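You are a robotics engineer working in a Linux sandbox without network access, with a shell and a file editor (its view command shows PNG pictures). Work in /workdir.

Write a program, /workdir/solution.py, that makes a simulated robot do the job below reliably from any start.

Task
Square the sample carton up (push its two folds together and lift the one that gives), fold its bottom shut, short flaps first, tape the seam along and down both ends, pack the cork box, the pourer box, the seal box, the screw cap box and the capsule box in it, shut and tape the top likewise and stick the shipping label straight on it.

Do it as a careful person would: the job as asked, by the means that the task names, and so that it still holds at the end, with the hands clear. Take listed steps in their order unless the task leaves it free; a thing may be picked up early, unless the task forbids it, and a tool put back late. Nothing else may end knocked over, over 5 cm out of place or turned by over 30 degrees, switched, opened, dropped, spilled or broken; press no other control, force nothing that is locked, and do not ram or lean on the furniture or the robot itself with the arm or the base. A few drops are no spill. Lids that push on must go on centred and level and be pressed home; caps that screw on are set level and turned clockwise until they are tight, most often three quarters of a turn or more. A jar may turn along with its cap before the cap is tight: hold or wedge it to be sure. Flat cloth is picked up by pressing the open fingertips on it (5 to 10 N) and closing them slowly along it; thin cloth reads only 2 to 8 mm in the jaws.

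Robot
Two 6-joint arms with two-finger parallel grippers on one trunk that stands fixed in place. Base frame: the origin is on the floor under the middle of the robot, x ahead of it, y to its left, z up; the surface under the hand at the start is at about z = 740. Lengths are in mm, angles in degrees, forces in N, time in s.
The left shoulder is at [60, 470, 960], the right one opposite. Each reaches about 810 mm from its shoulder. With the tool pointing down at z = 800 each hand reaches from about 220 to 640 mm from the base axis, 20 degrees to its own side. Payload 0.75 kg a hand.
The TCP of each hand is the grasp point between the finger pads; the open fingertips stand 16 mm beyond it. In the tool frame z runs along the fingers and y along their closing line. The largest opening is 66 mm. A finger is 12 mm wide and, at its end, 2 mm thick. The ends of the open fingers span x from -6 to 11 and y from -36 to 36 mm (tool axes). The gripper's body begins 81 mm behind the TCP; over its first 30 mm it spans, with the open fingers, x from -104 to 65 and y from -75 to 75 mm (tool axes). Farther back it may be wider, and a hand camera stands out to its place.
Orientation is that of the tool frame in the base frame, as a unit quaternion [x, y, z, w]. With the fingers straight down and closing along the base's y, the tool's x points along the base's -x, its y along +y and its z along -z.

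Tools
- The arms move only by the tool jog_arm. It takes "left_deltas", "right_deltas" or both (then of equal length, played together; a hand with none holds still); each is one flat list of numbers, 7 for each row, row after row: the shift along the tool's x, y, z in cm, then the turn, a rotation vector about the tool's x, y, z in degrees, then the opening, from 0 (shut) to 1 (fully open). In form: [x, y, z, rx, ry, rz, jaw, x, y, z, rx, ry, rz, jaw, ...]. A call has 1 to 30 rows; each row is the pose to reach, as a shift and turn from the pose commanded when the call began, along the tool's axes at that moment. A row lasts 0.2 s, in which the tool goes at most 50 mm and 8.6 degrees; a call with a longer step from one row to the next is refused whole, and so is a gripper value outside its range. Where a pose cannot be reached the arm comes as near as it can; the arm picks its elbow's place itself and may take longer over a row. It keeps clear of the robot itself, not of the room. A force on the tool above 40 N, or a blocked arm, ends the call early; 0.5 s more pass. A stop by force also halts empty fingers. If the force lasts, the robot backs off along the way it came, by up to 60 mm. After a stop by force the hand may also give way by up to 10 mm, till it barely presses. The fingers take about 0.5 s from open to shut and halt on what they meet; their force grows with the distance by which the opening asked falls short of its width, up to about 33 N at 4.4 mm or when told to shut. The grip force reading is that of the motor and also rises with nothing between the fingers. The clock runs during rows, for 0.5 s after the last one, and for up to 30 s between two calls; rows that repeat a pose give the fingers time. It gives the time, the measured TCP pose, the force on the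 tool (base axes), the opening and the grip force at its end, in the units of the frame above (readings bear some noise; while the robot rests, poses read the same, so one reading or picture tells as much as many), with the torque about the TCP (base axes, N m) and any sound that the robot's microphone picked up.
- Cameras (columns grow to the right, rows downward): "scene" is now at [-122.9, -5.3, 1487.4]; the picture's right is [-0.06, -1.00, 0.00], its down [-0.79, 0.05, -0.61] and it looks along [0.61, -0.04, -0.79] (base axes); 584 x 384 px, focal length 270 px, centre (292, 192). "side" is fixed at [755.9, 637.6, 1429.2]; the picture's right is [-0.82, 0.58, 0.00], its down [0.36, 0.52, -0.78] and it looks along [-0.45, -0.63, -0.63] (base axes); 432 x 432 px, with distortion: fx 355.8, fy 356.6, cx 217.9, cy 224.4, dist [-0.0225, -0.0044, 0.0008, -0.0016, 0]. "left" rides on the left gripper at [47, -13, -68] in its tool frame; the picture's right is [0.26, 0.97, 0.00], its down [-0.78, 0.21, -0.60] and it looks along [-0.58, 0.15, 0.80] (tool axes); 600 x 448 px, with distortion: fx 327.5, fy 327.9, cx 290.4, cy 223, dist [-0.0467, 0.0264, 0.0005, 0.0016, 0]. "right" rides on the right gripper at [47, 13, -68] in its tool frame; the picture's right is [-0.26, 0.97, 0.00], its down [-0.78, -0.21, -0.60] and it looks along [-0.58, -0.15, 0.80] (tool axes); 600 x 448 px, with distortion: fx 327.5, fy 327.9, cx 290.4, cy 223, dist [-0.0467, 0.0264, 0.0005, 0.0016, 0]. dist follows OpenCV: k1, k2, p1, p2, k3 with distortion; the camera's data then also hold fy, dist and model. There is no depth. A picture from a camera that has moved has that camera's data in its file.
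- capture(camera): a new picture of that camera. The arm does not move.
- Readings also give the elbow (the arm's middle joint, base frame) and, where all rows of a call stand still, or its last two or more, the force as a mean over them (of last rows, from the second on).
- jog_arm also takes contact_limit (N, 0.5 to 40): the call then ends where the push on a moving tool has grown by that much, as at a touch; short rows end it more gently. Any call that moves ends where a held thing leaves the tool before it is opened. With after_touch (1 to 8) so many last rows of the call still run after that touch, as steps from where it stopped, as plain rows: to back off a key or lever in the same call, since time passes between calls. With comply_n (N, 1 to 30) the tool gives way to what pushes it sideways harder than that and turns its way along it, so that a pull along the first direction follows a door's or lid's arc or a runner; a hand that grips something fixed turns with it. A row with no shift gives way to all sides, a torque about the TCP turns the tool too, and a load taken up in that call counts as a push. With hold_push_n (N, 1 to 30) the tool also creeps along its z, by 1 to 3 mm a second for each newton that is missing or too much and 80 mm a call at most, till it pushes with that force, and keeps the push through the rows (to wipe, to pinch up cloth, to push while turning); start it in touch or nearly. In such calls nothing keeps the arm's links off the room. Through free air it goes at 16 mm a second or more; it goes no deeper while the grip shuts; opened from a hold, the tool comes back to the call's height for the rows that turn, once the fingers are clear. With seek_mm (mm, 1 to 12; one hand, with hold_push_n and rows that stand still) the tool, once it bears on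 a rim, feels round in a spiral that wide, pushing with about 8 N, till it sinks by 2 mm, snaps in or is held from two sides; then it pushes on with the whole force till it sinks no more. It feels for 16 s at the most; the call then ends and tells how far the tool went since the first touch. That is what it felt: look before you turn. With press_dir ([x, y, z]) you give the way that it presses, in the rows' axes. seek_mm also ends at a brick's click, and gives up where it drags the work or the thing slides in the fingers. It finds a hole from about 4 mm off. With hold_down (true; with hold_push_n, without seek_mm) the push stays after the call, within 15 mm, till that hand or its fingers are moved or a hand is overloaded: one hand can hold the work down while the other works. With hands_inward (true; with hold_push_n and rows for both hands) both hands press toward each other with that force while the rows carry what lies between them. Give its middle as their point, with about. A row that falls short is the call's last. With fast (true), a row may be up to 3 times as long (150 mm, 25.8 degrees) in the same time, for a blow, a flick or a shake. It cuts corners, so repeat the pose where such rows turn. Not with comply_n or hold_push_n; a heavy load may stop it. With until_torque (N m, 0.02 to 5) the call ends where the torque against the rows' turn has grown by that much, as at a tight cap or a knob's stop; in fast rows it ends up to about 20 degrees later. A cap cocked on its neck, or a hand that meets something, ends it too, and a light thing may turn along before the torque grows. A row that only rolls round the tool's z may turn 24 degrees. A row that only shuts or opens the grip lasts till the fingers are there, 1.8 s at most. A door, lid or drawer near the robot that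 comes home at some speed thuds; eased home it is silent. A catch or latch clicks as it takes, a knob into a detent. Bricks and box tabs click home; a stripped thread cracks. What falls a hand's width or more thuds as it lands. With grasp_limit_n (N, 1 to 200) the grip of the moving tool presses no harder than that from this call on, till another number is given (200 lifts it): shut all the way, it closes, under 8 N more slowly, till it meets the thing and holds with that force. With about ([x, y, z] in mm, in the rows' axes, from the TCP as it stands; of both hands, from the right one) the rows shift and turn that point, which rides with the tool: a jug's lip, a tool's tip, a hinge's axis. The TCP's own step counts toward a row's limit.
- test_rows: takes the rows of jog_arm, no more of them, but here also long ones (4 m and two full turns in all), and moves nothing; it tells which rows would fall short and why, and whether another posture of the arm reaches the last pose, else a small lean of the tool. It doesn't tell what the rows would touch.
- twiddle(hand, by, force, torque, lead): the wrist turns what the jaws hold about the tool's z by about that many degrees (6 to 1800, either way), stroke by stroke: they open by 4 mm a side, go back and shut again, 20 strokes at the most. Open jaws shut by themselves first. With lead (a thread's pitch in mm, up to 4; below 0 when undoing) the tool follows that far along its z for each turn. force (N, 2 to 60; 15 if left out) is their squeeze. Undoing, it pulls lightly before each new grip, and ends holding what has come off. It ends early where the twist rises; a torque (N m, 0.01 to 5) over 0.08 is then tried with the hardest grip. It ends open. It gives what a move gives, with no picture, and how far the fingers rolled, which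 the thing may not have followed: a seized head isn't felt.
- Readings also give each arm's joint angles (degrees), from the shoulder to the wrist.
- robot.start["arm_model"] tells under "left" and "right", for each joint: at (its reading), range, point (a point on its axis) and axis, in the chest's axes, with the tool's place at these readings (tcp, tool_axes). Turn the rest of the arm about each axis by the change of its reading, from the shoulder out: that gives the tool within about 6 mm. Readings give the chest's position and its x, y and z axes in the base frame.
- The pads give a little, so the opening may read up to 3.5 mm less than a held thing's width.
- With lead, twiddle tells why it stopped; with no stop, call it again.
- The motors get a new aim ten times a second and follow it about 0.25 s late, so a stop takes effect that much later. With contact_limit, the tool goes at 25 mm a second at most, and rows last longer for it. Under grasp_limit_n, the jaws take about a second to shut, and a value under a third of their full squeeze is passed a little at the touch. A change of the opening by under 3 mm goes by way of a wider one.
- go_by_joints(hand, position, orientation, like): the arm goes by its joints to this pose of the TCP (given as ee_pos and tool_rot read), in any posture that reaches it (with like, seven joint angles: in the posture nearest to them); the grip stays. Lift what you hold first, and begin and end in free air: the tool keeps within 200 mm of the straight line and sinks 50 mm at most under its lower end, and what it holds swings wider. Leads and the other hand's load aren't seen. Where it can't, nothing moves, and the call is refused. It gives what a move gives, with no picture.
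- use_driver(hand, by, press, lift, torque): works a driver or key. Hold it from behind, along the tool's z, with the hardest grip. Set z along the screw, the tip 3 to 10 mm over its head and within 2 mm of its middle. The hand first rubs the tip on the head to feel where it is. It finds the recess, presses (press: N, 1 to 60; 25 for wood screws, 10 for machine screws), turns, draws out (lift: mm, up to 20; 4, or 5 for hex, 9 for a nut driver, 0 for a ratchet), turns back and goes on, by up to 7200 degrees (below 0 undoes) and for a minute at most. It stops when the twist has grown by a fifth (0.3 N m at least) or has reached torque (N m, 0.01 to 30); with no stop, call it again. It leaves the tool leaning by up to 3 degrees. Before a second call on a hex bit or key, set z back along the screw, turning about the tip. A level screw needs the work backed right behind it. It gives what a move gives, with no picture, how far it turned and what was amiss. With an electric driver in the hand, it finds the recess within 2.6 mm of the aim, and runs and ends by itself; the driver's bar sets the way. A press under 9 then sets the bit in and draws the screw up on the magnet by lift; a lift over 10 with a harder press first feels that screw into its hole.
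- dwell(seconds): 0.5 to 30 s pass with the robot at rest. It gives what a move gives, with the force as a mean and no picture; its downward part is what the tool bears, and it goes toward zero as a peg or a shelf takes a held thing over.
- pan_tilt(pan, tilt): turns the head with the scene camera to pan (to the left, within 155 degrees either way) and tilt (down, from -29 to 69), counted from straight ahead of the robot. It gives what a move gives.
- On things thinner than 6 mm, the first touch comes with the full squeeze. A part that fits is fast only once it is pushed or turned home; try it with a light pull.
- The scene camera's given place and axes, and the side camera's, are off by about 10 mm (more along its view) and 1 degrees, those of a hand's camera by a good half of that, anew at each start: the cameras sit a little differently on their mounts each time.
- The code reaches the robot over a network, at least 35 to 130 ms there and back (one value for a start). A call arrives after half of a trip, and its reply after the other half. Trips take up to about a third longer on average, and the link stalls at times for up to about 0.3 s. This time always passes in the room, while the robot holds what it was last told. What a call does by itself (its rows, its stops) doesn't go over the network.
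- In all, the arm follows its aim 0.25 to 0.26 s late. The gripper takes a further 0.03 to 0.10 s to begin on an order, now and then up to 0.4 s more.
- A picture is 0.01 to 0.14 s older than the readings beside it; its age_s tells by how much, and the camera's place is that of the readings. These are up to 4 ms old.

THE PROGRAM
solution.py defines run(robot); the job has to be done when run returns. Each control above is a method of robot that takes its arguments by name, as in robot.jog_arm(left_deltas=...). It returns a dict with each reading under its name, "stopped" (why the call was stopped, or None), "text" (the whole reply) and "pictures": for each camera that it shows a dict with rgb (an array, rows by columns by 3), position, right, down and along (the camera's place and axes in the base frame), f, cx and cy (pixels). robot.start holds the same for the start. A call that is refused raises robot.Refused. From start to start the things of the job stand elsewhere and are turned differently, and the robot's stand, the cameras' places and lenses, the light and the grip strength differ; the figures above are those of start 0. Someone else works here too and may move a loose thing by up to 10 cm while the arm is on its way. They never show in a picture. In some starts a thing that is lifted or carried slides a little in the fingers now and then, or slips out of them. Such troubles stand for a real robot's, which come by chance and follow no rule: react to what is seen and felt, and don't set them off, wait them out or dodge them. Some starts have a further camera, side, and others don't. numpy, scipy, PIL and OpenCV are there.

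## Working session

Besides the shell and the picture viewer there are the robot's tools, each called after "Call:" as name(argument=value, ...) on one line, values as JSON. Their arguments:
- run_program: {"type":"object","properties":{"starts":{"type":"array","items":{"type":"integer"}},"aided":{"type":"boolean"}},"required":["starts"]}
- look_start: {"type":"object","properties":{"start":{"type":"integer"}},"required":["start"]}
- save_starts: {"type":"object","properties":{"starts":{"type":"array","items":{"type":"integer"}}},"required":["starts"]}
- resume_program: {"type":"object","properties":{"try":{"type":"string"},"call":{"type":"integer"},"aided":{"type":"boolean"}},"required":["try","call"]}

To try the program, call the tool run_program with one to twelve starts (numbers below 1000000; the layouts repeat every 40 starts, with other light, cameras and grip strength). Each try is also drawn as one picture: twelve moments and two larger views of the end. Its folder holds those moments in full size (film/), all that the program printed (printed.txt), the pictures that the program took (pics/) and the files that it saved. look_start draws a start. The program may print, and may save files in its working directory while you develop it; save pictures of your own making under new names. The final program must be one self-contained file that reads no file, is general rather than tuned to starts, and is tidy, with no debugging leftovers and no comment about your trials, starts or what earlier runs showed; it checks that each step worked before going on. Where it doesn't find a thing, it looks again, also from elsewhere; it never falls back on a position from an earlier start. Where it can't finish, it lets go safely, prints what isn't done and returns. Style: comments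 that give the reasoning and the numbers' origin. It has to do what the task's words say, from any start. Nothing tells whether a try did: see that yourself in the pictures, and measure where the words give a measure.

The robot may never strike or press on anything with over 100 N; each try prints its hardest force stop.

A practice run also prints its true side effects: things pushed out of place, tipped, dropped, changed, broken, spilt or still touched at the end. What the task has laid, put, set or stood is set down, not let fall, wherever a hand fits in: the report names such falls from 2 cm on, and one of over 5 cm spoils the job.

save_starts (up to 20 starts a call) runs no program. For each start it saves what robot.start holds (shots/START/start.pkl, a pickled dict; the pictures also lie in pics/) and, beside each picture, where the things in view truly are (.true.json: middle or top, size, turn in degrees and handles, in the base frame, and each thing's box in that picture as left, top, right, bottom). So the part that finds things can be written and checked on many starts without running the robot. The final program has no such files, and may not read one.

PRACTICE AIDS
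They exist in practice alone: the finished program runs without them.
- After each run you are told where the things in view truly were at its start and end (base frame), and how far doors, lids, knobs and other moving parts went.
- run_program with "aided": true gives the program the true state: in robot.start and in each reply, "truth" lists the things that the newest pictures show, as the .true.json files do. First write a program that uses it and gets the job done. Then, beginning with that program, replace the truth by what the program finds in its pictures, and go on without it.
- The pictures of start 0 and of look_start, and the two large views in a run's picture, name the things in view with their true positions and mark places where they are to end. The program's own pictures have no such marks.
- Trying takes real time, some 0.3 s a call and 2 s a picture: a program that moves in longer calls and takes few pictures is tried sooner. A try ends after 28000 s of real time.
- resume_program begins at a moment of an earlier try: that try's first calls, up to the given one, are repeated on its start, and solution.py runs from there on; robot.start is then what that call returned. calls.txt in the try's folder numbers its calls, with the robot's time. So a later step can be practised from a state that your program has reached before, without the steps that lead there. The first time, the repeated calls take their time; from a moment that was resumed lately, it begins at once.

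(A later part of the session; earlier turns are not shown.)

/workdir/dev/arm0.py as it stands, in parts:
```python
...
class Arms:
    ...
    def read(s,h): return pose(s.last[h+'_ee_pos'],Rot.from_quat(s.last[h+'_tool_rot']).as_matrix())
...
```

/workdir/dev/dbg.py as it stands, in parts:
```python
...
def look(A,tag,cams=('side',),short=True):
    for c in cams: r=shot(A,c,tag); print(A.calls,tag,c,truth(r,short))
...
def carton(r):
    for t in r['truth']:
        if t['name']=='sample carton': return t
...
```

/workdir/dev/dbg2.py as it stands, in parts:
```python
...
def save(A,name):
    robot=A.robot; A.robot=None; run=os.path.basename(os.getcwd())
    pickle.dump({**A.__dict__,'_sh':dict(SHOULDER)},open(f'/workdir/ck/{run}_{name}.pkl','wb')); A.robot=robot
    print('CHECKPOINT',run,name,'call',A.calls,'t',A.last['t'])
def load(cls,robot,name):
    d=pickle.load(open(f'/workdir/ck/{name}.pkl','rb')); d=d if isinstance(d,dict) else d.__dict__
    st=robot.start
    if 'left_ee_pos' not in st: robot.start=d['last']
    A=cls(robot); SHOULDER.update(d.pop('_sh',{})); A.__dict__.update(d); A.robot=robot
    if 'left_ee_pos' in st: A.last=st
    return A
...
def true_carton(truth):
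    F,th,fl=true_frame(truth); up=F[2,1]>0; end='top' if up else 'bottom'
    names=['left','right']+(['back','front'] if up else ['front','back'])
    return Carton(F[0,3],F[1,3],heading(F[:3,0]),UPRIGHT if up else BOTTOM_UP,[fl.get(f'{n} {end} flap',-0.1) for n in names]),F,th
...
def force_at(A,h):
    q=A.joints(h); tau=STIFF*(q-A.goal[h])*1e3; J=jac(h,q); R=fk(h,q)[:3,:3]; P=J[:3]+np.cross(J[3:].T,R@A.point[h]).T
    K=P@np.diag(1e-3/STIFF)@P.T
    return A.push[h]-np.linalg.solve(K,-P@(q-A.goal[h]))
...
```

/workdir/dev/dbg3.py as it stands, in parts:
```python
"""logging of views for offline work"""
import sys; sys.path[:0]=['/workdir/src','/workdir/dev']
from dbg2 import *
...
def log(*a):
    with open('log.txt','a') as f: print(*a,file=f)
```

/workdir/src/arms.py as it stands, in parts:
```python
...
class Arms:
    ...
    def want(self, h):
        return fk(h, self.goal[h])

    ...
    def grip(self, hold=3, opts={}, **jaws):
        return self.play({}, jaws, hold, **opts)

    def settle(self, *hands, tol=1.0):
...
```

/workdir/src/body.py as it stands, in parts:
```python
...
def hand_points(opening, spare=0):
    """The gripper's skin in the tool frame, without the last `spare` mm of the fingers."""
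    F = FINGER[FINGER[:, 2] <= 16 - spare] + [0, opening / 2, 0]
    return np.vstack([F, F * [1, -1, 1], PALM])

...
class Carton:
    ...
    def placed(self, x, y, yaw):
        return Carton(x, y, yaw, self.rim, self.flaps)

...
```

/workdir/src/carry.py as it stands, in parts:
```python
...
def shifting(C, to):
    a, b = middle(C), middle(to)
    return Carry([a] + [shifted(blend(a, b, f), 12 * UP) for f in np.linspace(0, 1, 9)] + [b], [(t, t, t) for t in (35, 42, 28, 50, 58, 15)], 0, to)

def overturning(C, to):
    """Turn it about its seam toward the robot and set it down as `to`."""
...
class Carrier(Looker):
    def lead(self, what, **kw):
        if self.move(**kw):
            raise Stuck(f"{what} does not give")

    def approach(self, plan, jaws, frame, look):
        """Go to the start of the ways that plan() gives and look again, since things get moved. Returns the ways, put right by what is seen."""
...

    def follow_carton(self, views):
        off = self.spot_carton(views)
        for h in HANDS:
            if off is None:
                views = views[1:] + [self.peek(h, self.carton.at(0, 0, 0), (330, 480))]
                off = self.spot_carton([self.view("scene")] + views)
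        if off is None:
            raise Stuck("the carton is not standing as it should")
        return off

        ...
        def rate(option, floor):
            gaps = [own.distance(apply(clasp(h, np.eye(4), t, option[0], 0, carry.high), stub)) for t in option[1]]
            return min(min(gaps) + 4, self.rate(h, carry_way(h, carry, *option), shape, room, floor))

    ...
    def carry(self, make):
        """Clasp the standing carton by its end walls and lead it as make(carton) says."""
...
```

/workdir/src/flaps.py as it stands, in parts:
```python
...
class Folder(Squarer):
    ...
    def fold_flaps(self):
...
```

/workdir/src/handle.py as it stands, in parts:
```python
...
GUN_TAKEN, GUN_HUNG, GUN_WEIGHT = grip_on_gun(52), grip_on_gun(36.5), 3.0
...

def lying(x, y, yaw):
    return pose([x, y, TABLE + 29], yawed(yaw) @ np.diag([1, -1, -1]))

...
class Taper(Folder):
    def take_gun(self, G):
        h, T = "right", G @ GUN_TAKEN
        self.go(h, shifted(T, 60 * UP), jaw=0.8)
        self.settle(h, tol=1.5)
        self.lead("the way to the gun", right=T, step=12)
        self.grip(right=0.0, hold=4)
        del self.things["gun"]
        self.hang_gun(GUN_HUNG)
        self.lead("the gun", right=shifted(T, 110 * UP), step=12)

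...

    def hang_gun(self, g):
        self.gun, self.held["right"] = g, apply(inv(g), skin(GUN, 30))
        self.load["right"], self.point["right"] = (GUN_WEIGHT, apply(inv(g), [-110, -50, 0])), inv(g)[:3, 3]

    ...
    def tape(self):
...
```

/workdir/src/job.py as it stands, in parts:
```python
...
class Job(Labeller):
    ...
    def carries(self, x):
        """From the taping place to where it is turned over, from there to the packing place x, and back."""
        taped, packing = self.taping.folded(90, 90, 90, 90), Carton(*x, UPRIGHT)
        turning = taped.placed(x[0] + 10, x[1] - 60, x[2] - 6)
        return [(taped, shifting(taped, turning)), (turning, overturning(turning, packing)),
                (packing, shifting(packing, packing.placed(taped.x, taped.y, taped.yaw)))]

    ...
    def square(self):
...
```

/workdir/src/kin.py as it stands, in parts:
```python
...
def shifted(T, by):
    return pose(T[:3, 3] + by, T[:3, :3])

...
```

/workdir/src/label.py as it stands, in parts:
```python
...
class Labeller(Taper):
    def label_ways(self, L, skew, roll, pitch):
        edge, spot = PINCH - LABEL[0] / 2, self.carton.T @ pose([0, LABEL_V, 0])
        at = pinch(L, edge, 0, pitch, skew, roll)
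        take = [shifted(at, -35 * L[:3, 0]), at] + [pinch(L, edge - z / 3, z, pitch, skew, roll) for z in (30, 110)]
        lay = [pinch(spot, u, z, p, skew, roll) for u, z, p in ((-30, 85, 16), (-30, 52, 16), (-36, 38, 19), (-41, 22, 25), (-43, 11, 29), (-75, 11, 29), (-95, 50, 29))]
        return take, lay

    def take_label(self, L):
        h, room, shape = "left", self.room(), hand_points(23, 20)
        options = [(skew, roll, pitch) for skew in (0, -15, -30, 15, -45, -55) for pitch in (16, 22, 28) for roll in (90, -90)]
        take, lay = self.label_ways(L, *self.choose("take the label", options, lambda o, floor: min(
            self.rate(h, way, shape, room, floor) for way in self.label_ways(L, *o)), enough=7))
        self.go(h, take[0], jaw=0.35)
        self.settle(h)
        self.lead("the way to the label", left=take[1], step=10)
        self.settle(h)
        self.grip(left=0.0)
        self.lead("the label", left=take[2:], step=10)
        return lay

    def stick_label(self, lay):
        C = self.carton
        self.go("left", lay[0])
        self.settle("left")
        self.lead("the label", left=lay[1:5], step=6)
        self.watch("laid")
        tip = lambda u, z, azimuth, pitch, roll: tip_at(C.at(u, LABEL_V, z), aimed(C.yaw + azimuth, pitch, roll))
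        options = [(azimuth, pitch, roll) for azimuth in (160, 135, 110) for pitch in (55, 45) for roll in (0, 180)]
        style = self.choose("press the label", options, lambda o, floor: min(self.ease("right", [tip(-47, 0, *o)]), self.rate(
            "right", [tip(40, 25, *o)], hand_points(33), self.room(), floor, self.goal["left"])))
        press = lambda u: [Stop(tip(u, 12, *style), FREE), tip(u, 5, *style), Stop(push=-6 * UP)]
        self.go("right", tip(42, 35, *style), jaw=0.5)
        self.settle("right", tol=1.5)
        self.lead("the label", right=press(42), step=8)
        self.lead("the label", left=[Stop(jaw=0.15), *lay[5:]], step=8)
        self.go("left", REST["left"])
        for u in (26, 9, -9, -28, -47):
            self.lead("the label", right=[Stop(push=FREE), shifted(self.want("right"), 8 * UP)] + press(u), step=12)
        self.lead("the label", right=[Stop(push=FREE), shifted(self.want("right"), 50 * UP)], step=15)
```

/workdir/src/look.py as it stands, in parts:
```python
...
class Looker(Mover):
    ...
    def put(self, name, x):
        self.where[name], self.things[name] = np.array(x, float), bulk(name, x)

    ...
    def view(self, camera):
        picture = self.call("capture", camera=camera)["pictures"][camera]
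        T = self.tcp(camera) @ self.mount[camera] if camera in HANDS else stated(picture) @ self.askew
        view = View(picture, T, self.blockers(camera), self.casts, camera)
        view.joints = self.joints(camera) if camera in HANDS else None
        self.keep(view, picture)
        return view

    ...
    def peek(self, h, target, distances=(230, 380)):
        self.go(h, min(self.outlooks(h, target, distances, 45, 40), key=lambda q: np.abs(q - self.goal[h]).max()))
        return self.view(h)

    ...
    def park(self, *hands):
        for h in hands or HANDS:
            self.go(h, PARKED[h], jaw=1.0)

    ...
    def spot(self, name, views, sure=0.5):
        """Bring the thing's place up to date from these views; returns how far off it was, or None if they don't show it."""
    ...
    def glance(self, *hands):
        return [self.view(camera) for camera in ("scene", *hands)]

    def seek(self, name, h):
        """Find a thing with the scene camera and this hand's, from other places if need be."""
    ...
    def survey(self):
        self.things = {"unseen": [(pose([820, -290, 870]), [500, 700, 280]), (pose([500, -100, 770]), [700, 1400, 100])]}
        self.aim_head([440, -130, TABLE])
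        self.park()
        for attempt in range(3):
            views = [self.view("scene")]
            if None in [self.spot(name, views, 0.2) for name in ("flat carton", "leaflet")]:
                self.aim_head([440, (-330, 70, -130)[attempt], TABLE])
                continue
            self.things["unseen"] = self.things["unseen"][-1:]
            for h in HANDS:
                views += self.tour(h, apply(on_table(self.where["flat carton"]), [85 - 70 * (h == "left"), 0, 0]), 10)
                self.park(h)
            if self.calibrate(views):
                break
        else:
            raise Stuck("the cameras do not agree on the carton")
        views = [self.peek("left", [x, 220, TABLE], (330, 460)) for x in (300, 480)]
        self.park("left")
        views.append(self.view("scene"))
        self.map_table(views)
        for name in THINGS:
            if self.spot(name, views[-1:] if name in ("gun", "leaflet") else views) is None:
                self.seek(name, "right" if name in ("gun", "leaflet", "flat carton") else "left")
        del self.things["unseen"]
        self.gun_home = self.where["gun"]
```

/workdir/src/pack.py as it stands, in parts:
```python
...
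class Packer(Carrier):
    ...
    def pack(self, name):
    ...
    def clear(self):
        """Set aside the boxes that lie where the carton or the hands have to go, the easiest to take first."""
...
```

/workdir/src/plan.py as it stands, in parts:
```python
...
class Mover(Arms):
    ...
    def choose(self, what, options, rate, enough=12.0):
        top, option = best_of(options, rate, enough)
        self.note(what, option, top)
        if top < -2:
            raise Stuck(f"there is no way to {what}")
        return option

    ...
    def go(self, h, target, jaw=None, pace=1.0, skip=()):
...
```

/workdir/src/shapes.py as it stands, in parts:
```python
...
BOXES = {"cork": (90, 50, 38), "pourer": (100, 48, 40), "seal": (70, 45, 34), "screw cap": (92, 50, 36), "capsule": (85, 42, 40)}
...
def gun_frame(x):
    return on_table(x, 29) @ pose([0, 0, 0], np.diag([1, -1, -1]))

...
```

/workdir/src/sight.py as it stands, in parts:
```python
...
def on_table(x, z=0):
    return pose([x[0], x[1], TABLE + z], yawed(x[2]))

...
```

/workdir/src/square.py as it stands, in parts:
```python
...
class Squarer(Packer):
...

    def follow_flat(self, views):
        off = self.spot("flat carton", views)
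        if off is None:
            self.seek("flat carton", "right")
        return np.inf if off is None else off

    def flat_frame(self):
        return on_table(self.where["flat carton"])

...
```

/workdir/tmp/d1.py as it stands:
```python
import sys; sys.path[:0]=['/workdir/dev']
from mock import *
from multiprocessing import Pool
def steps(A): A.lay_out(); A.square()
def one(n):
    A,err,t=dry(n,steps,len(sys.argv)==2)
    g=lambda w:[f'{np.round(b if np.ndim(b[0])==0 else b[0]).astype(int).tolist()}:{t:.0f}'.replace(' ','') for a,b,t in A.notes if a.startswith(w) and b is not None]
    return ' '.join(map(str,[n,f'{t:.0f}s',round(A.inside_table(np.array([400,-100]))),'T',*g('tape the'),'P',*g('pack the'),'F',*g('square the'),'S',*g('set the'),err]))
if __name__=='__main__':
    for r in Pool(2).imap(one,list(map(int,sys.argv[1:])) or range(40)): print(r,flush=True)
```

```bash
cd /workdir && export OMP_NUM_THREADS=1 OPENBLAS_NUM_THREADS=1 && time timeout 570 python tmp/d1.py > tmp/d1.out 2>&1; cat tmp/d1.out
```

```text
0 35s 244 T [355,-190,-47]:11 P [345,-45,-75]:9 F [340,-120,-90]:7 [340,-120,-90]:7 S [480,400,30]:10 
1 36s 157 T [355,-190,-47]:11 P [345,-45,-75]:9 F [340,-100,-90]:6 [340,-100,-90]:6 S STUCK the right arm finds no free way to [ 340. -359.  845.]
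2 30s 104 T [385,-210,-47]:10 P [345,-45,-75]:10 F [400,-120,-90]:-5 S STUCK there is no way to square the carton
3 25s 156 T [355,-190,-47]:11 P [345,-45,-75]:9 F [400,-140,-70]:13 S [440,360,0]:10 [540,340,60]:9 [480,240,90]:8 
4 19s 164 T [355,-190,-47]:11 P [345,-45,-75]:9 F [400,-100,-80]:13 S [400,400,30]:14 
5 47s 188 T [355,-190,-47]:11 P [345,-45,-75]:9 F [440,-60,-70]:8 [440,-60,-70]:8 S [380,420,30]:10 [500,440,0]:11 
6 26s 183 T [355,-190,-47]:11 P [345,-45,-75]:9 F [340,-180,-90]:12 S [560,260,60]:8 [440,320,0]:6 
7 20s 154 T [355,-190,-47]:11 P [345,-45,-75]:9 F [400,-140,-80]:13 S [400,380,30]:12 [500,360,90]:11 
8 27s 157 T [355,-190,-47]:11 P [345,-45,-75]:9 F [360,-200,-90]:12 S [400,340,0]:10 [520,340,60]:12 
9 32s 176 T [355,-190,-47]:11 P [345,-45,-75]:9 F [340,-120,-90]:7 [340,-120,-90]:7 S [400,400,0]:12 [280,380,60]:12 
10 19s 176 T [355,-190,-47]:11 P [345,-45,-75]:9 F S [460,380,120]:13 
11 48s 160 T [355,-190,-47]:11 P [345,-45,-75]:9 F [400,-60,-80]:8 [400,-60,-80]:8 S [440,380,30]:10 [560,380,60]:14 [300,180,30]:8 
12 26s 176 T [355,-190,-47]:11 P [345,-45,-75]:9 F [340,-140,-90]:9 S [400,380,30]:13 [280,380,60]:12 
13 19s 152 T [355,-190,-47]:11 P [345,-45,-75]:9 F S [380,360,0]:9 [480,340,60]:10 
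14 35s 188 T [355,-190,-47]:11 P [345,-45,-75]:9 F [340,-120,-90]:7 [340,-120,-90]:7 S [400,400,30]:12 
15 14s 179 T [355,-190,-47]:11 P [345,-45,-75]:9 F S [400,300,0]:12 [280,300,0]:11 [500,280,90]:11 
16 19s 149 T [355,-190,-47]:11 P [345,-45,-75]:9 F S [380,360,0]:9 
17 34s 161 T [355,-190,-47]:11 P [345,-45,-75]:9 F [380,-60,-80]:4 [380,-60,-80]:4 S [420,420,150]:10 [320,400,90]:11 
18 38s 217 T [355,-170,-47]:8 P [330,-45,-83]:9 F [340,-180,-80]:1 [340,-180,-80]:1 S [440,320,0]:9 [540,280,60]:8 [260,300,180]:11 
19 20s 147 T [355,-190,-47]:11 P [345,-45,-75]:9 F S [380,360,0]:9 [500,340,90]:11 
20 23s 184 T [355,-190,-47]:11 P [345,-45,-75]:9 F [340,-60,-90]:-3 S STUCK there is no way to square the carton
21 36s 168 T [355,-190,-47]:11 P [345,-45,-75]:9 F [400,-60,-80]:5 [400,-60,-80]:5 S [400,400,30]:10 [300,440,60]:12 
22 35s 104 T [385,-210,-47]:10 P [345,-45,-75]:10 F [420,-120,-80]:-5 S STUCK there is no way to square the carton
23 34s 199 T [355,-190,-47]:11 P [345,-45,-75]:9 F [340,-160,-90]:11 S [480,380,60]:12 STUCK the right arm finds no free way to [ 340. -419.  845.]
24 30s 160 T [355,-190,-47]:11 P [345,-45,-75]:9 F [400,-80,-80]:11 S [340,420,60]:12 [460,440,0]:10 
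25 19s 188 T [355,-190,-47]:11 P [345,-45,-75]:9 F [360,-200,-90]:12 S [380,360,0]:9 [500,340,60]:12 [600,360,90]:9 
26 41s 191 T [355,-190,-47]:11 P [345,-45,-75]:9 F [340,-140,-90]:8 [340,-140,-90]:8 S [400,360,0]:10 [300,340,90]:11 [520,340,30]:10 
27 22s 157 T [355,-190,-47]:11 P [345,-45,-75]:9 F [400,-80,-80]:12 S [460,380,120]:12 [300,380,60]:10 
28 20s 188 T [355,-190,-47]:11 P [345,-45,-75]:9 F [360,-220,-90]:12 S [440,300,0]:10 [560,300,0]:12 [460,220,0]:9 
29 42s 169 T [355,-190,-47]:11 P [345,-45,-75]:9 F [340,-120,-90]:7 [340,-120,-90]:7 S [400,400,120]:14 [300,400,90]:10 
30 8s 232 T [355,-190,-47]:11 P [315,-60,-75]:7 F S [380,360,0]:9 [500,360,0]:10 
31 22s 159 T [355,-190,-47]:11 P [345,-45,-75]:9 F [400,-180,-80]:13 S [380,360,0]:9 [540,340,0]:10 [340,280,0]:12 
32 34s 149 T [355,-190,-47]:11 P [345,-45,-75]:9 F [420,-100,-80]:12 S [400,360,0]:11 [300,320,90]:11 [520,340,30]:10 
33 39s 106 T [385,-210,-47]:10 P [345,-45,-75]:10 F [400,-120,-90]:-5 S STUCK there is no way to square the carton
34 29s 138 T [355,-190,-47]:11 P [345,-45,-75]:9 F [360,-160,-90]:8 [360,-160,-90]:8 S 
35 18s 166 T [355,-190,-47]:11 P [345,-45,-75]:9 F [460,-160,-80]:12 S [400,360,0]:10 [500,340,90]:13 [300,320,30]:9 
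36 35s 157 T [355,-190,-47]:11 P [345,-45,-75]:9 F [340,-160,-90]:11 S [380,420,30]:12 
37 33s 192 T [355,-190,-47]:11 P [345,-45,-75]:9 F [440,-60,-70]:9 S [400,440,30]:14 
real	9m30.014s
user	0m0.522s
sys	0m0.129s
```

```bash
cd /workdir && export OMP_NUM_THREADS=1 OPENBLAS_NUM_THREADS=1
python - <<'E'
p='src/handle.py'; s=open(p).read()
a=s.index('    def take_gun'); b=s.index('    def hang_gun')
s=s[:a]+'''    def follow(self, name, h, views):
        off = self.spot(name, views)
        if off is None:
            self.seek(name, h)
        return np.inf if off is None else off

    def take_gun(self):
        h, frame = "right", lambda: gun_frame(self.where["gun"])
        way = self.approach(lambda: {h: [shifted(frame() @ GUN_TAKEN, z * UP) for z in (60, 0, 110)]}, {h: 0.8}, frame, lambda views: self.follow("gun", h, views))[h]
        self.lead("the way to the gun", right=way[:2], step=12)
        self.grip(right=0.0, hold=4)
        self.gun_home = self.where["gun"]
        self.take("gun")
        self.hang_gun(GUN_HUNG)
        self.lead("the gun", right=way[2], step=12)

    def put_gun_back(self):
        h, T = "right", gun_frame(self.gun_home) @ GUN_TAKEN
        self.go(h, shifted(T, 100 * UP), pace=0.8)
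        self.lead("the table", right=shifted(T, 45 * UP), step=14)
        self.load[h] = (GUN_WEIGHT / 2, self.load[h][1])
        self.lead("the table", right=shifted(T, UP), step=8, hold=1)
        self.held[h], self.load[h], self.point[h] = np.zeros((0, 3)), None, np.array([0, 0, 16.0])
        self.grip(right=0.7)
        self.lead("the gun", right=shifted(T, 60 * UP), step=15)
        self.put("gun", self.gun_home)
        self.follow("gun", h, self.glance(h))

'''+s[b:]
a=s.index('def lying('); b=s.index('Stage = ')
s=s[:a]+s[b:]
# follow belongs with approach
f=s[s.index('    def follow('):s.index('    def take_gun')]
s=s.replace(f,'')
open(p,'w').write(s)
p='src/carry.py'; s=open(p).read()
s=s.replace('    def follow_carton(',f+'    def follow_carton(')
open(p,'w').write(s)
p='src/square.py'; s=open(p).read()
a=s.index('    def follow_flat'); b=s.index('    def flat_frame')
s=s[:a]+'''    def follow_flat(self, views):
        return self.follow("flat carton", "right", views)

'''+s[b:]
open(p,'w').write(s)
p='src/look.py'; s=open(p).read()
s=s.replace('''        self.gun_home = self.where["gun"]\n''','')
open(p,'w').write(s)
p='src/label.py'; s=open(p).read()
a=s.index('    def take_label'); b=s.index('    def stick_label')
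s=s[:a]+'''    def take_label(self):
        h, frame, style = "left", lambda: on_table(self.where["label"], 75), {}

        def plan():
            room, shape = self.room(), hand_points(23, 20)
            options = [(skew, roll, pitch) for skew in (0, -15, -30, 15, -45, -55) for pitch in (16, 22, 28) for roll in (90, -90)]
            style[h] = self.choose("take the label", options, lambda o, floor: min(self.rate(h, way, shape, room, floor) for way in self.label_ways(frame(), *o)), 7)
            return {h: self.label_ways(frame(), *style[h])[0]}

        take = self.approach(plan, {h: 0.35}, frame, lambda views: self.follow("label", h, views))[h]
        self.lead("the way to the label", left=take[:2], step=10)
        self.settle(h)
        self.grip(left=0.0)
        self.lead("the label", left=take[2:], step=10)
        return self.label_ways(frame(), *style[h])[1]

'''+s[b:]
open(p,'w').write(s)
p='src/job.py'; s=open(p).read()
s+='''
    def close(self):
        self.fold_flaps()
        self.follow_carton([self.peek("right", self.carton.at(60, 0, -30), (260, 400)), self.view("scene")])

    def seal(self):
        self.take_gun()
        self.tape()
        self.put_gun_back()
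        self.lead("the flap", left=[Stop(push=FREE), shifted(self.want("left"), 50 * UP)], step=14)
        self.park()
        self.follow_carton([self.view("scene")])

    def turn_over(self):
        self.clear()
        self.carry(lambda C: shifting(C, C.placed(self.turning.x, self.turning.y, self.turning.yaw)))
        self.carry(lambda C: overturning(C, self.packing))

    def fill(self):
        self.park("right")
        for name in BOXES:
            self.pack(name)
        self.carry(lambda C: shifting(C, C.placed(self.taping.x, self.taping.y, self.taping.yaw)))

    def label(self):
        self.stick_label(self.take_label())
        self.park()
'''
open(p,'w').write(s)
E
cat > dev/dbg4.py <<'E'
"""stage runner with checkpoints and truth logging"""
import sys; sys.path[:0]=['/workdir/src','/workdir/dev']
import os; os.environ['OMP_NUM_THREADS']=os.environ['OPENBLAS_NUM_THREADS']='1'
from dbg3 import *
from job import *
import traceback
cv2.setNumThreads(1)
STAGES=['survey','lay_out','square','close','seal','turn_over','fill','close','seal','label']
def truth_line(truth):
    try:
        C,F,th=true_carton(truth)
        return f"c{F[:3,3].round().astype(int).tolist()} yaw {C.yaw:.1f} tilt {np.degrees(np.arccos(min(1,abs(F[2,1])))):.1f} th {th:.1f} {np.round(C.flaps).astype(int).tolist()}"
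    except Exception as e: return 'no truth'
class L(Logged,Job):
    watching=()
    def watch(s,tag):
        line=' '.join(f"{h[0]}F{force_at(s,h).round().astype(int).tolist()}".replace(' ','') for h in HANDS)
        if s.stage_name in s.watching or 'all' in s.watching:
            s.view('scene'); line+=' '+truth_line(s.truth)
        log(s.calls,'  watch',tag,line)
    def fit_carton(s,views,*a):
        f=Job.fit_carton(s,views,*a)
        if s.truth: log(s.calls,'   true',truth_line(s.truth))
        return f
def stages(robot,first=0,last=99,ck=None,cls=L,watching=(),todo=None):
    A=load(cls,robot,ck) if ck else cls(robot)
    A.watching=watching
    for i,name in enumerate(STAGES):
        if not first<=i<=last: continue
        A.stage_name=name; log(A.calls,'=====',i,name,'t',A.last['t'],'cpu',round(time.process_time()))
        try: getattr(A,name)()
        except Exception as e:
            log(traceback.format_exc()); print('FAILED',name,repr(e)); break
        save(A,f's{i}')
    return A
E
sed -i 's/^    print(.CHECKPOINT.,run,name,.call.,A.calls,.t.,A.last\[.t.\])/    open("ck.txt","a").write(f"{run}_{name} call {A.calls} t {A.last[chr(116)]}\\n")/' dev/dbg2.py; grep -n "ck.txt" dev/dbg2.py
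cat > solution.py <<'E'
import sys; sys.path[:0]=['/workdir/dev']
from dbg4 import *
def run(robot):
    stages(robot,0,3,watching=('square','close'))
E
python -c "import solution"
```

```text
19:    open("ck.txt","a").write(f"{run}_{name} call {A.calls} t {A.last[chr(116)]}\n")
```

Call:
run_program(starts=[8,10,4,15], aided=true)

```text
start 8: the program ran to its end; ended at 411 s after 203 calls; force stops 0; side effects: none; picture: runs/066_start8/film.png
truly, at the start (base frame, mm): sample carton middle [445.0, -165.0, 742.0], turned -90.0 degrees; cork box middle [326.0, 32.0, 759.0], turned -162.0 degrees; sample carton inside top [400.0, -165.0, 828.0], turned -90.0 degrees; pourer box middle [420.0, 50.0, 760.0], turned -93.0 degrees; seal box middle [342.0, 160.0, 757.0], turned -141.0 degrees; screw cap box middle [372.0, 253.0, 758.0], turned -11.0 degrees; capsule box middle [498.0, 204.0, 760.0], turned -21.0 degrees; shipping label middle [605.0, 60.0, 815.0], turned -90.0 degrees; sample carton left bottom flap middle [355.0, -130.0, 749.0], turned to 0.0 degrees (shut 90.0, open 0.0); sample carton front bottom flap middle [351.0, -165.0, 742.0], turned to 0.0 degrees (shut 90.0, open 0.0); sample carton left wall middle [445.0, -130.0, 749.0], turned to 2.0 degrees (shut 90.0, open 0.0); sample carton left top flap middle [535.0, -130.0, 749.0], turned to 0.0 degrees (shut 90.0, open 0.0); sample carton back bottom flap middle [351.0, -335.0, 752.0], turned to 0.0 degrees (shut 90.0, open 0.0); sample carton front top flap middle [539.0, -165.0, 742.0], turned to 0.0 degrees (shut 90.0, open 0.0); sample carton back wall middle [445.0, -335.0, 752.0], turned to 178.0 degrees (shut 90.0, open 0.0); sample carton right bottom flap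 middle [355.0, -370.0, 745.0], turned to -0.0 degrees (shut 90.0, open 0.0)
truly, at the end (base frame, mm): sample carton middle [408.0, -158.0, 742.0], turned -91.0 degrees; cork box middle [538.0, 342.0, 759.0], turned 179.0 degrees; sample carton inside top [363.0, -157.0, 828.0], turned -91.0 degrees; pourer box middle [400.0, 345.0, 760.0], turned 1.0 degrees; seal box middle [342.0, 160.0, 757.0], turned -141.0 degrees; screw cap box middle [372.0, 253.0, 758.0], turned -11.0 degrees; capsule box middle [498.0, 204.0, 760.0], turned -21.0 degrees; shipping label middle [605.0, 60.0, 815.0], turned -90.0 degrees; sample carton left wall middle [409.0, -93.0, 808.0], turned to 48.3 degrees (shut 90.0, open 0.0); sample carton left bottom flap middle [319.0, -91.0, 808.0], turned to 0.0 degrees (shut 90.0, open 0.0); sample carton right wall middle [404.0, -336.0, 806.0], turned to 48.3 degrees (shut 90.0, open 0.0); sample carton left top flap middle [499.0, -95.0, 808.0], turned to 0.0 degrees (shut 90.0, open 0.0); sample carton right bottom flap middle [314.0, -334.0, 806.0], turned to -0.0 degrees (shut 90.0, open 0.0); sample carton right top flap middle [494.0, -338.0, 806.0], turned to 0.0 degrees (shut 90.0, open 0.0); sample carton front bottom flap middle [314.0, -156.0, 742.0], turned to 0.0 degrees (shut 90.0, open 0.0); sample carton back wall middle [405.0, -271.0, 872.0], turned to 131.7 degrees (shut 90.0, open 0.0)
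truly, parts that move: sample carton left bottom flap turns from 90 (shut) to 0 (open) degrees: 0 at the start, 0 to 0 on the way, 0 at the end; sample carton front bottom flap turns from 90 (shut) to 0 (open) degrees: 0 at the start, 0 to 0.1 on the way, 0 at the end; sample carton left wall turns from 90 (shut) to 0 (open) degrees: 2 at the start, 2 to 130.8 on the way, 48.3 at the end; sample carton left top flap turns from 90 (shut) to 0 (open) degrees: 0 at the start, 0 to 0 on the way, 0 at the end; sample carton back bottom flap turns from 90 (shut) to 0 (open) degrees: 0 at the start, 0 to 0 on the way, 0 at the end; sample carton front top flap turns from 90 (shut) to 0 (open) degrees: 0 at the start, 0 to 0.1 on the way, 0.1 at the end; sample carton back wall turns from 90 (shut) to 0 (open) degrees: 178 at the start, 49.2 to 178 on the way, 131.7 at the end; sample carton right bottom flap turns from 90 (shut) to 0 (open) degrees: -0 at the start, -0 to -0 on the way, -0 at the end
/workdir/dev/dbg2.py:45: RuntimeWarning: Mean of empty slice.
  R=Rot.align_vectors(b-b.mean(0),a-a.mean(0))[0].as_matrix()
  ret = ret.dtype.type(ret / rcount)
FAILED square Stuck('the left hand cannot reach [402. -68. 833.]')

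start 10: the program ran to its end; ended at 417 s after 191 calls; force stops 0; side effects: none; picture: runs/066_start10/film.png
truly, at the start (base frame, mm): sample carton middle [414.0, -164.0, 742.0], turned -87.0 degrees; cork box middle [443.0, 165.0, 759.0], turned -163.0 degrees; sample carton inside top [369.0, -167.0, 828.0], turned -87.0 degrees; pourer box middle [429.0, 56.0, 760.0], turned -40.0 degrees; seal box middle [549.0, 268.0, 757.0], turned 93.0 degrees; screw cap box middle [306.0, 205.0, 758.0], turned 39.0 degrees; capsule box middle [380.0, 312.0, 760.0], turned 1.0 degrees; shipping label middle [603.0, 74.0, 815.0], turned -54.0 degrees; label feeder middle [624.0, 89.0, 777.0], turned -54.0 degrees; sample carton left bottom flap middle [322.0, -134.0, 749.0], turned to 0.0 degrees (shut 90.0, open 0.0); sample carton front bottom flap middle [320.0, -170.0, 742.0], turned to 0.0 degrees (shut 90.0, open 0.0); sample carton left wall middle [412.0, -129.0, 749.0], turned to 2.0 degrees (shut 90.0, open 0.0); sample carton left top flap middle [502.0, -124.0, 749.0], turned to 0.0 degrees (shut 90.0, open 0.0); sample carton back bottom flap middle [330.0, -339.0, 752.0], turned to 0.0 degrees (shut 90.0, open 0.0); sample carton front top flap middle [508.0, -159.0, 742.0], turned to 0.0 degrees (shut 90.0, open 0.0); sample carton back wall middle [423.0, -334.0, 752.0], turned to 178.0 degrees (shut 90.0, open 0.0)
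truly, at the end (base frame, mm): sample carton middle [333.0, -229.0, 876.0], turned -29.0 degrees; cork box middle [443.0, 165.0, 759.0], turned -163.0 degrees; sample carton inside top [375.0, -153.0, 921.0], turned -29.0 degrees; pourer box middle [458.0, 382.0, 760.0], turned 120.0 degrees; seal box middle [549.0, 268.0, 757.0], turned 93.0 degrees; screw cap box middle [306.0, 205.0, 758.0], turned 39.0 degrees; capsule box middle [380.0, 312.0, 760.0], turned 1.0 degrees; shipping label middle [603.0, 74.0, 815.0], turned -54.0 degrees; sample carton right wall middle [506.0, -233.0, 876.0], turned to 68.9 degrees (shut 90.0, open 0.0); sample carton left bottom flap middle [293.0, -113.0, 966.0], turned to 0.0 degrees (shut 90.0, open 0.0); sample carton right bottom flap middle [505.0, -233.0, 966.0], turned to 0.1 degrees (shut 90.0, open 0.0); sample carton right top flap middle [505.0, -233.0, 787.0], turned to 0.1 degrees (shut 90.0, open 0.0); sample carton left wall middle [293.0, -113.0, 876.0], turned to 68.9 degrees (shut 90.0, open 0.0); sample carton back wall middle [465.0, -117.0, 876.0], turned to 111.1 degrees (shut 90.0, open 0.0); sample carton back bottom flap middle [465.0, -117.0, 970.0], turned to 0.0 degrees (shut 90.0, open 0.0); sample carton front bottom flap middle [333.0, -229.0, 970.0], turned to 0.1 degrees (shut 90.0, open 0.0)
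truly, parts that move: sample carton left bottom flap turns from 90 (shut) to 0 (open) degrees: 0 at the start, 0 to 0 on the way, 0 at the end; sample carton front bottom flap turns from 90 (shut) to 0 (open) degrees: 0 at the start, 0 to 0.1 on the way, 0.1 at the end; sample carton left wall turns from 90 (shut) to 0 (open) degrees: 2 at the start, 2 to 126.7 on the way, 68.9 at the end; sample carton left top flap turns from 90 (shut) to 0 (open) degrees: 0 at the start, 0 to 0 on the way, 0 at the end; sample carton back bottom flap turns from 90 (shut) to 0 (open) degrees: 0 at the start, 0 to 0 on the way, 0 at the end; sample carton front top flap turns from 90 (shut) to 0 (open) degrees: 0 at the start, 0 to 0.3 on the way, 0.3 at the end; sample carton back wall turns from 90 (shut) to 0 (open) degrees: 178 at the start, 53.3 to 178 on the way, 111.1 at the end; sample carton right bottom flap turns from 90 (shut) to 0 (open) degrees: -0 at the start, -0 to 0.1 on the way, 0.1 at the end
FAILED close Stuck('the right hand cannot reach [ 518. -347.  992.]')

start 4: the program ran to its end; ended at 368 s after 178 calls; force stops 0; side effects: none; picture: runs/066_start4/film.png
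truly, at the start (base frame, mm): sample carton middle [377.0, -104.0, 742.0], turned -76.0 degrees; cork box middle [427.0, 298.0, 759.0], turned 98.0 degrees; sample carton inside top [334.0, -115.0, 828.0], turned -76.0 degrees; pourer box middle [342.0, 101.0, 760.0], turned -147.0 degrees; seal box middle [472.0, 136.0, 757.0], turned 113.0 degrees; screw cap box middle [327.0, 324.0, 758.0], turned 132.0 degrees; capsule box middle [506.0, 286.0, 760.0], turned -97.0 degrees; shipping label middle [631.0, 201.0, 815.0], turned -98.0 degrees; sample carton left bottom flap middle [281.0, -92.0, 749.0], turned to 0.0 degrees (shut 90.0, open 0.0); sample carton front bottom flap middle [286.0, -127.0, 742.0], turned to 0.0 degrees (shut 90.0, open 0.0); sample carton left wall middle [368.0, -70.0, 749.0], turned to 2.0 degrees (shut 90.0, open 0.0); label feeder middle [657.0, 197.0, 777.0], turned -98.0 degrees; sample carton left top flap middle [456.0, -48.0, 749.0], turned to 0.0 degrees (shut 90.0, open 0.0); sample carton front top flap middle [468.0, -81.0, 742.0], turned to 0.0 degrees (shut 90.0, open 0.0); sample carton back bottom flap middle [328.0, -292.0, 752.0], turned to 0.0 degrees (shut 90.0, open 0.0); sample carton back wall middle [419.0, -269.0, 752.0], turned to 178.0 degrees (shut 90.0, open 0.0)
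truly, at the end (base frame, mm): sample carton middle [378.0, -113.0, 742.0], turned -79.0 degrees; cork box middle [427.0, 298.0, 759.0], turned 98.0 degrees; sample carton inside top [334.0, -122.0, 828.0], turned -79.0 degrees; pourer box middle [396.0, 403.0, 760.0], turned -150.0 degrees; seal box middle [472.0, 136.0, 757.0], turned 113.0 degrees; screw cap box middle [327.0, 324.0, 758.0], turned 132.0 degrees; capsule box middle [506.0, 286.0, 760.0], turned -97.0 degrees; shipping label middle [631.0, 201.0, 815.0], turned -98.0 degrees; sample carton left wall middle [367.0, -62.0, 795.0], turned to 35.7 degrees (shut 90.0, open 0.0); sample carton left bottom flap middle [279.0, -79.0, 795.0], turned to 0.1 degrees (shut 90.0, open 0.0); sample carton left top flap middle [455.0, -44.0, 795.0], turned to 0.1 degrees (shut 90.0, open 0.0); sample carton right wall middle [415.0, -299.0, 792.0], turned to 35.7 degrees (shut 90.0, open 0.0); sample carton back wall middle [405.0, -248.0, 845.0], turned to 144.3 degrees (shut 90.0, open 0.0); sample carton right bottom flap middle [327.0, -317.0, 792.0], turned to 0.0 degrees (shut 90.0, open 0.0); sample carton right top flap middle [504.0, -281.0, 792.0], turned to 0.0 degrees (shut 90.0, open 0.0); sample carton back bottom flap middle [313.0, -266.0, 845.0], turned to 0.0 degrees (shut 90.0, open 0.0)
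truly, parts that move: sample carton left bottom flap turns from 90 (shut) to 0 (open) degrees: 0 at the start, 0 to 0.1 on the way, 0.1 at the end; sample carton front bottom flap turns from 90 (shut) to 0 (open) degrees: 0 at the start, 0 to 0 on the way, 0 at the end; sample carton left wall turns from 90 (shut) to 0 (open) degrees: 2 at the start, 2 to 128.1 on the way, 35.7 at the end; sample carton left top flap turns from 90 (shut) to 0 (open) degrees: 0 at the start, 0 to 0.1 on the way, 0.1 at the end; sample carton front top flap turns from 90 (shut) to 0 (open) degrees: 0 at the start, 0 to 0 on the way, 0 at the end; sample carton back bottom flap turns from 90 (shut) to 0 (open) degrees: 0 at the start, 0 to 0 on the way, 0 at the end; sample carton back wall turns from 90 (shut) to 0 (open) degrees: 178 at the start, 51.9 to 178 on the way, 144.3 at the end; sample carton right bottom flap turns from 90 (shut) to 0 (open) degrees: -0 at the start, -0 to -0 on the way, 0 at the end
FAILED square Stuck('the carton is not lying as it should')

start 15: the program ran to its end; ended at 436 s after 264 calls; force stops 0; side effects: none; picture: runs/066_start15/film.png
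truly, at the start (base frame, mm): sample carton middle [395.0, -215.0, 742.0], turned -90.0 degrees; cork box middle [273.0, 47.0, 759.0], turned 51.0 degrees; sample carton inside top [350.0, -215.0, 828.0], turned -90.0 degrees; pourer box middle [455.0, -35.0, 760.0], turned -47.0 degrees; seal box middle [552.0, 141.0, 757.0], turned 94.0 degrees; screw cap box middle [360.0, 204.0, 758.0], turned -101.0 degrees; capsule box middle [430.0, 110.0, 760.0], turned 4.0 degrees; shipping label middle [555.0, 10.0, 815.0], turned -90.0 degrees; sample carton left wall middle [395.0, -180.0, 749.0], turned to 2.0 degrees (shut 90.0, open 0.0); sample carton left bottom flap middle [305.0, -180.0, 749.0], turned to 0.0 degrees (shut 90.0, open 0.0); sample carton front bottom flap middle [301.0, -215.0, 742.0], turned to 0.0 degrees (shut 90.0, open 0.0); sample carton left top flap middle [485.0, -180.0, 749.0], turned to 0.0 degrees (shut 90.0, open 0.0); sample carton front top flap middle [489.0, -215.0, 742.0], turned to 0.0 degrees (shut 90.0, open 0.0); sample carton back wall middle [395.0, -385.0, 752.0], turned to 178.0 degrees (shut 90.0, open 0.0); sample carton back bottom flap middle [301.0, -385.0, 752.0], turned to 0.0 degrees (shut 90.0, open 0.0); sample carton back top flap middle [489.0, -385.0, 752.0], turned to 0.0 degrees (shut 90.0, open 0.0)
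truly, at the end (base frame, mm): sample carton middle [314.0, -258.0, 876.0], turned -28.0 degrees; cork box middle [525.0, 314.0, 759.0], turned 0.0 degrees; sample carton inside top [355.0, -182.0, 921.0], turned -28.0 degrees; pourer box middle [294.0, 277.0, 760.0], turned 29.0 degrees; seal box middle [552.0, 141.0, 757.0], turned 94.0 degrees; screw cap box middle [360.0, 204.0, 758.0], turned -101.0 degrees; capsule box middle [410.0, 314.0, 760.0], turned 0.0 degrees; shipping label middle [555.0, 10.0, 815.0], turned -90.0 degrees; sample carton right wall middle [486.0, -258.0, 876.0], turned to 69.1 degrees (shut 90.0, open 0.0); sample carton left bottom flap middle [272.0, -143.0, 966.0], turned to 0.3 degrees (shut 90.0, open 0.0); sample carton right bottom flap middle [486.0, -258.0, 966.0], turned to 0.1 degrees (shut 90.0, open 0.0); sample carton right top flap middle [486.0, -258.0, 787.0], turned to 0.0 degrees (shut 90.0, open 0.0); sample carton left wall middle [271.0, -143.0, 876.0], turned to 69.1 degrees (shut 90.0, open 0.0); sample carton back bottom flap middle [443.0, -143.0, 970.0], turned to 0.0 degrees (shut 90.0, open 0.0); sample carton back wall middle [443.0, -143.0, 876.0], turned to 110.9 degrees (shut 90.0, open 0.0); sample carton front bottom flap middle [314.0, -258.0, 970.0], turned to 0.0 degrees (shut 90.0, open 0.0)
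truly, parts that move: sample carton left wall turns from 90 (shut) to 0 (open) degrees: 2 at the start, 2 to 129.3 on the way, 69.1 at the end; sample carton left bottom flap turns from 90 (shut) to 0 (open) degrees: 0 at the start, 0 to 0.3 on the way, 0.3 at the end; sample carton front bottom flap turns from 90 (shut) to 0 (open) degrees: 0 at the start, 0 to 0.1 on the way, 0 at the end; sample carton left top flap turns from 90 (shut) to 0 (open) degrees: 0 at the start, 0 to 0 on the way, 0 at the end; sample carton front top flap turns from 90 (shut) to 0 (open) degrees: 0 at the start, 0 to 0.1 on the way, 0.1 at the end; sample carton back wall turns from 90 (shut) to 0 (open) degrees: 178 at the start, 50.7 to 178 on the way, 110.9 at the end; sample carton back bottom flap turns from 90 (shut) to 0 (open) degrees: 0 at the start, 0 to 0 on the way, 0 at the end; sample carton back top flap turns from 90 (shut) to 0 (open) degrees: 0 at the start, 0 to 0.3 on the way, 0.3 at the end
/workdir/dev/dbg2.py:45: RuntimeWarning: Mean of empty slice.
  R=Rot.align_vectors(b-b.mean(0),a-a.mean(0))[0].as_matrix()
  ret = ret.dtype.type(ret / rcount)
FAILED close Stuck('the right hand cannot reach [ 529. -373.  992.]')
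```

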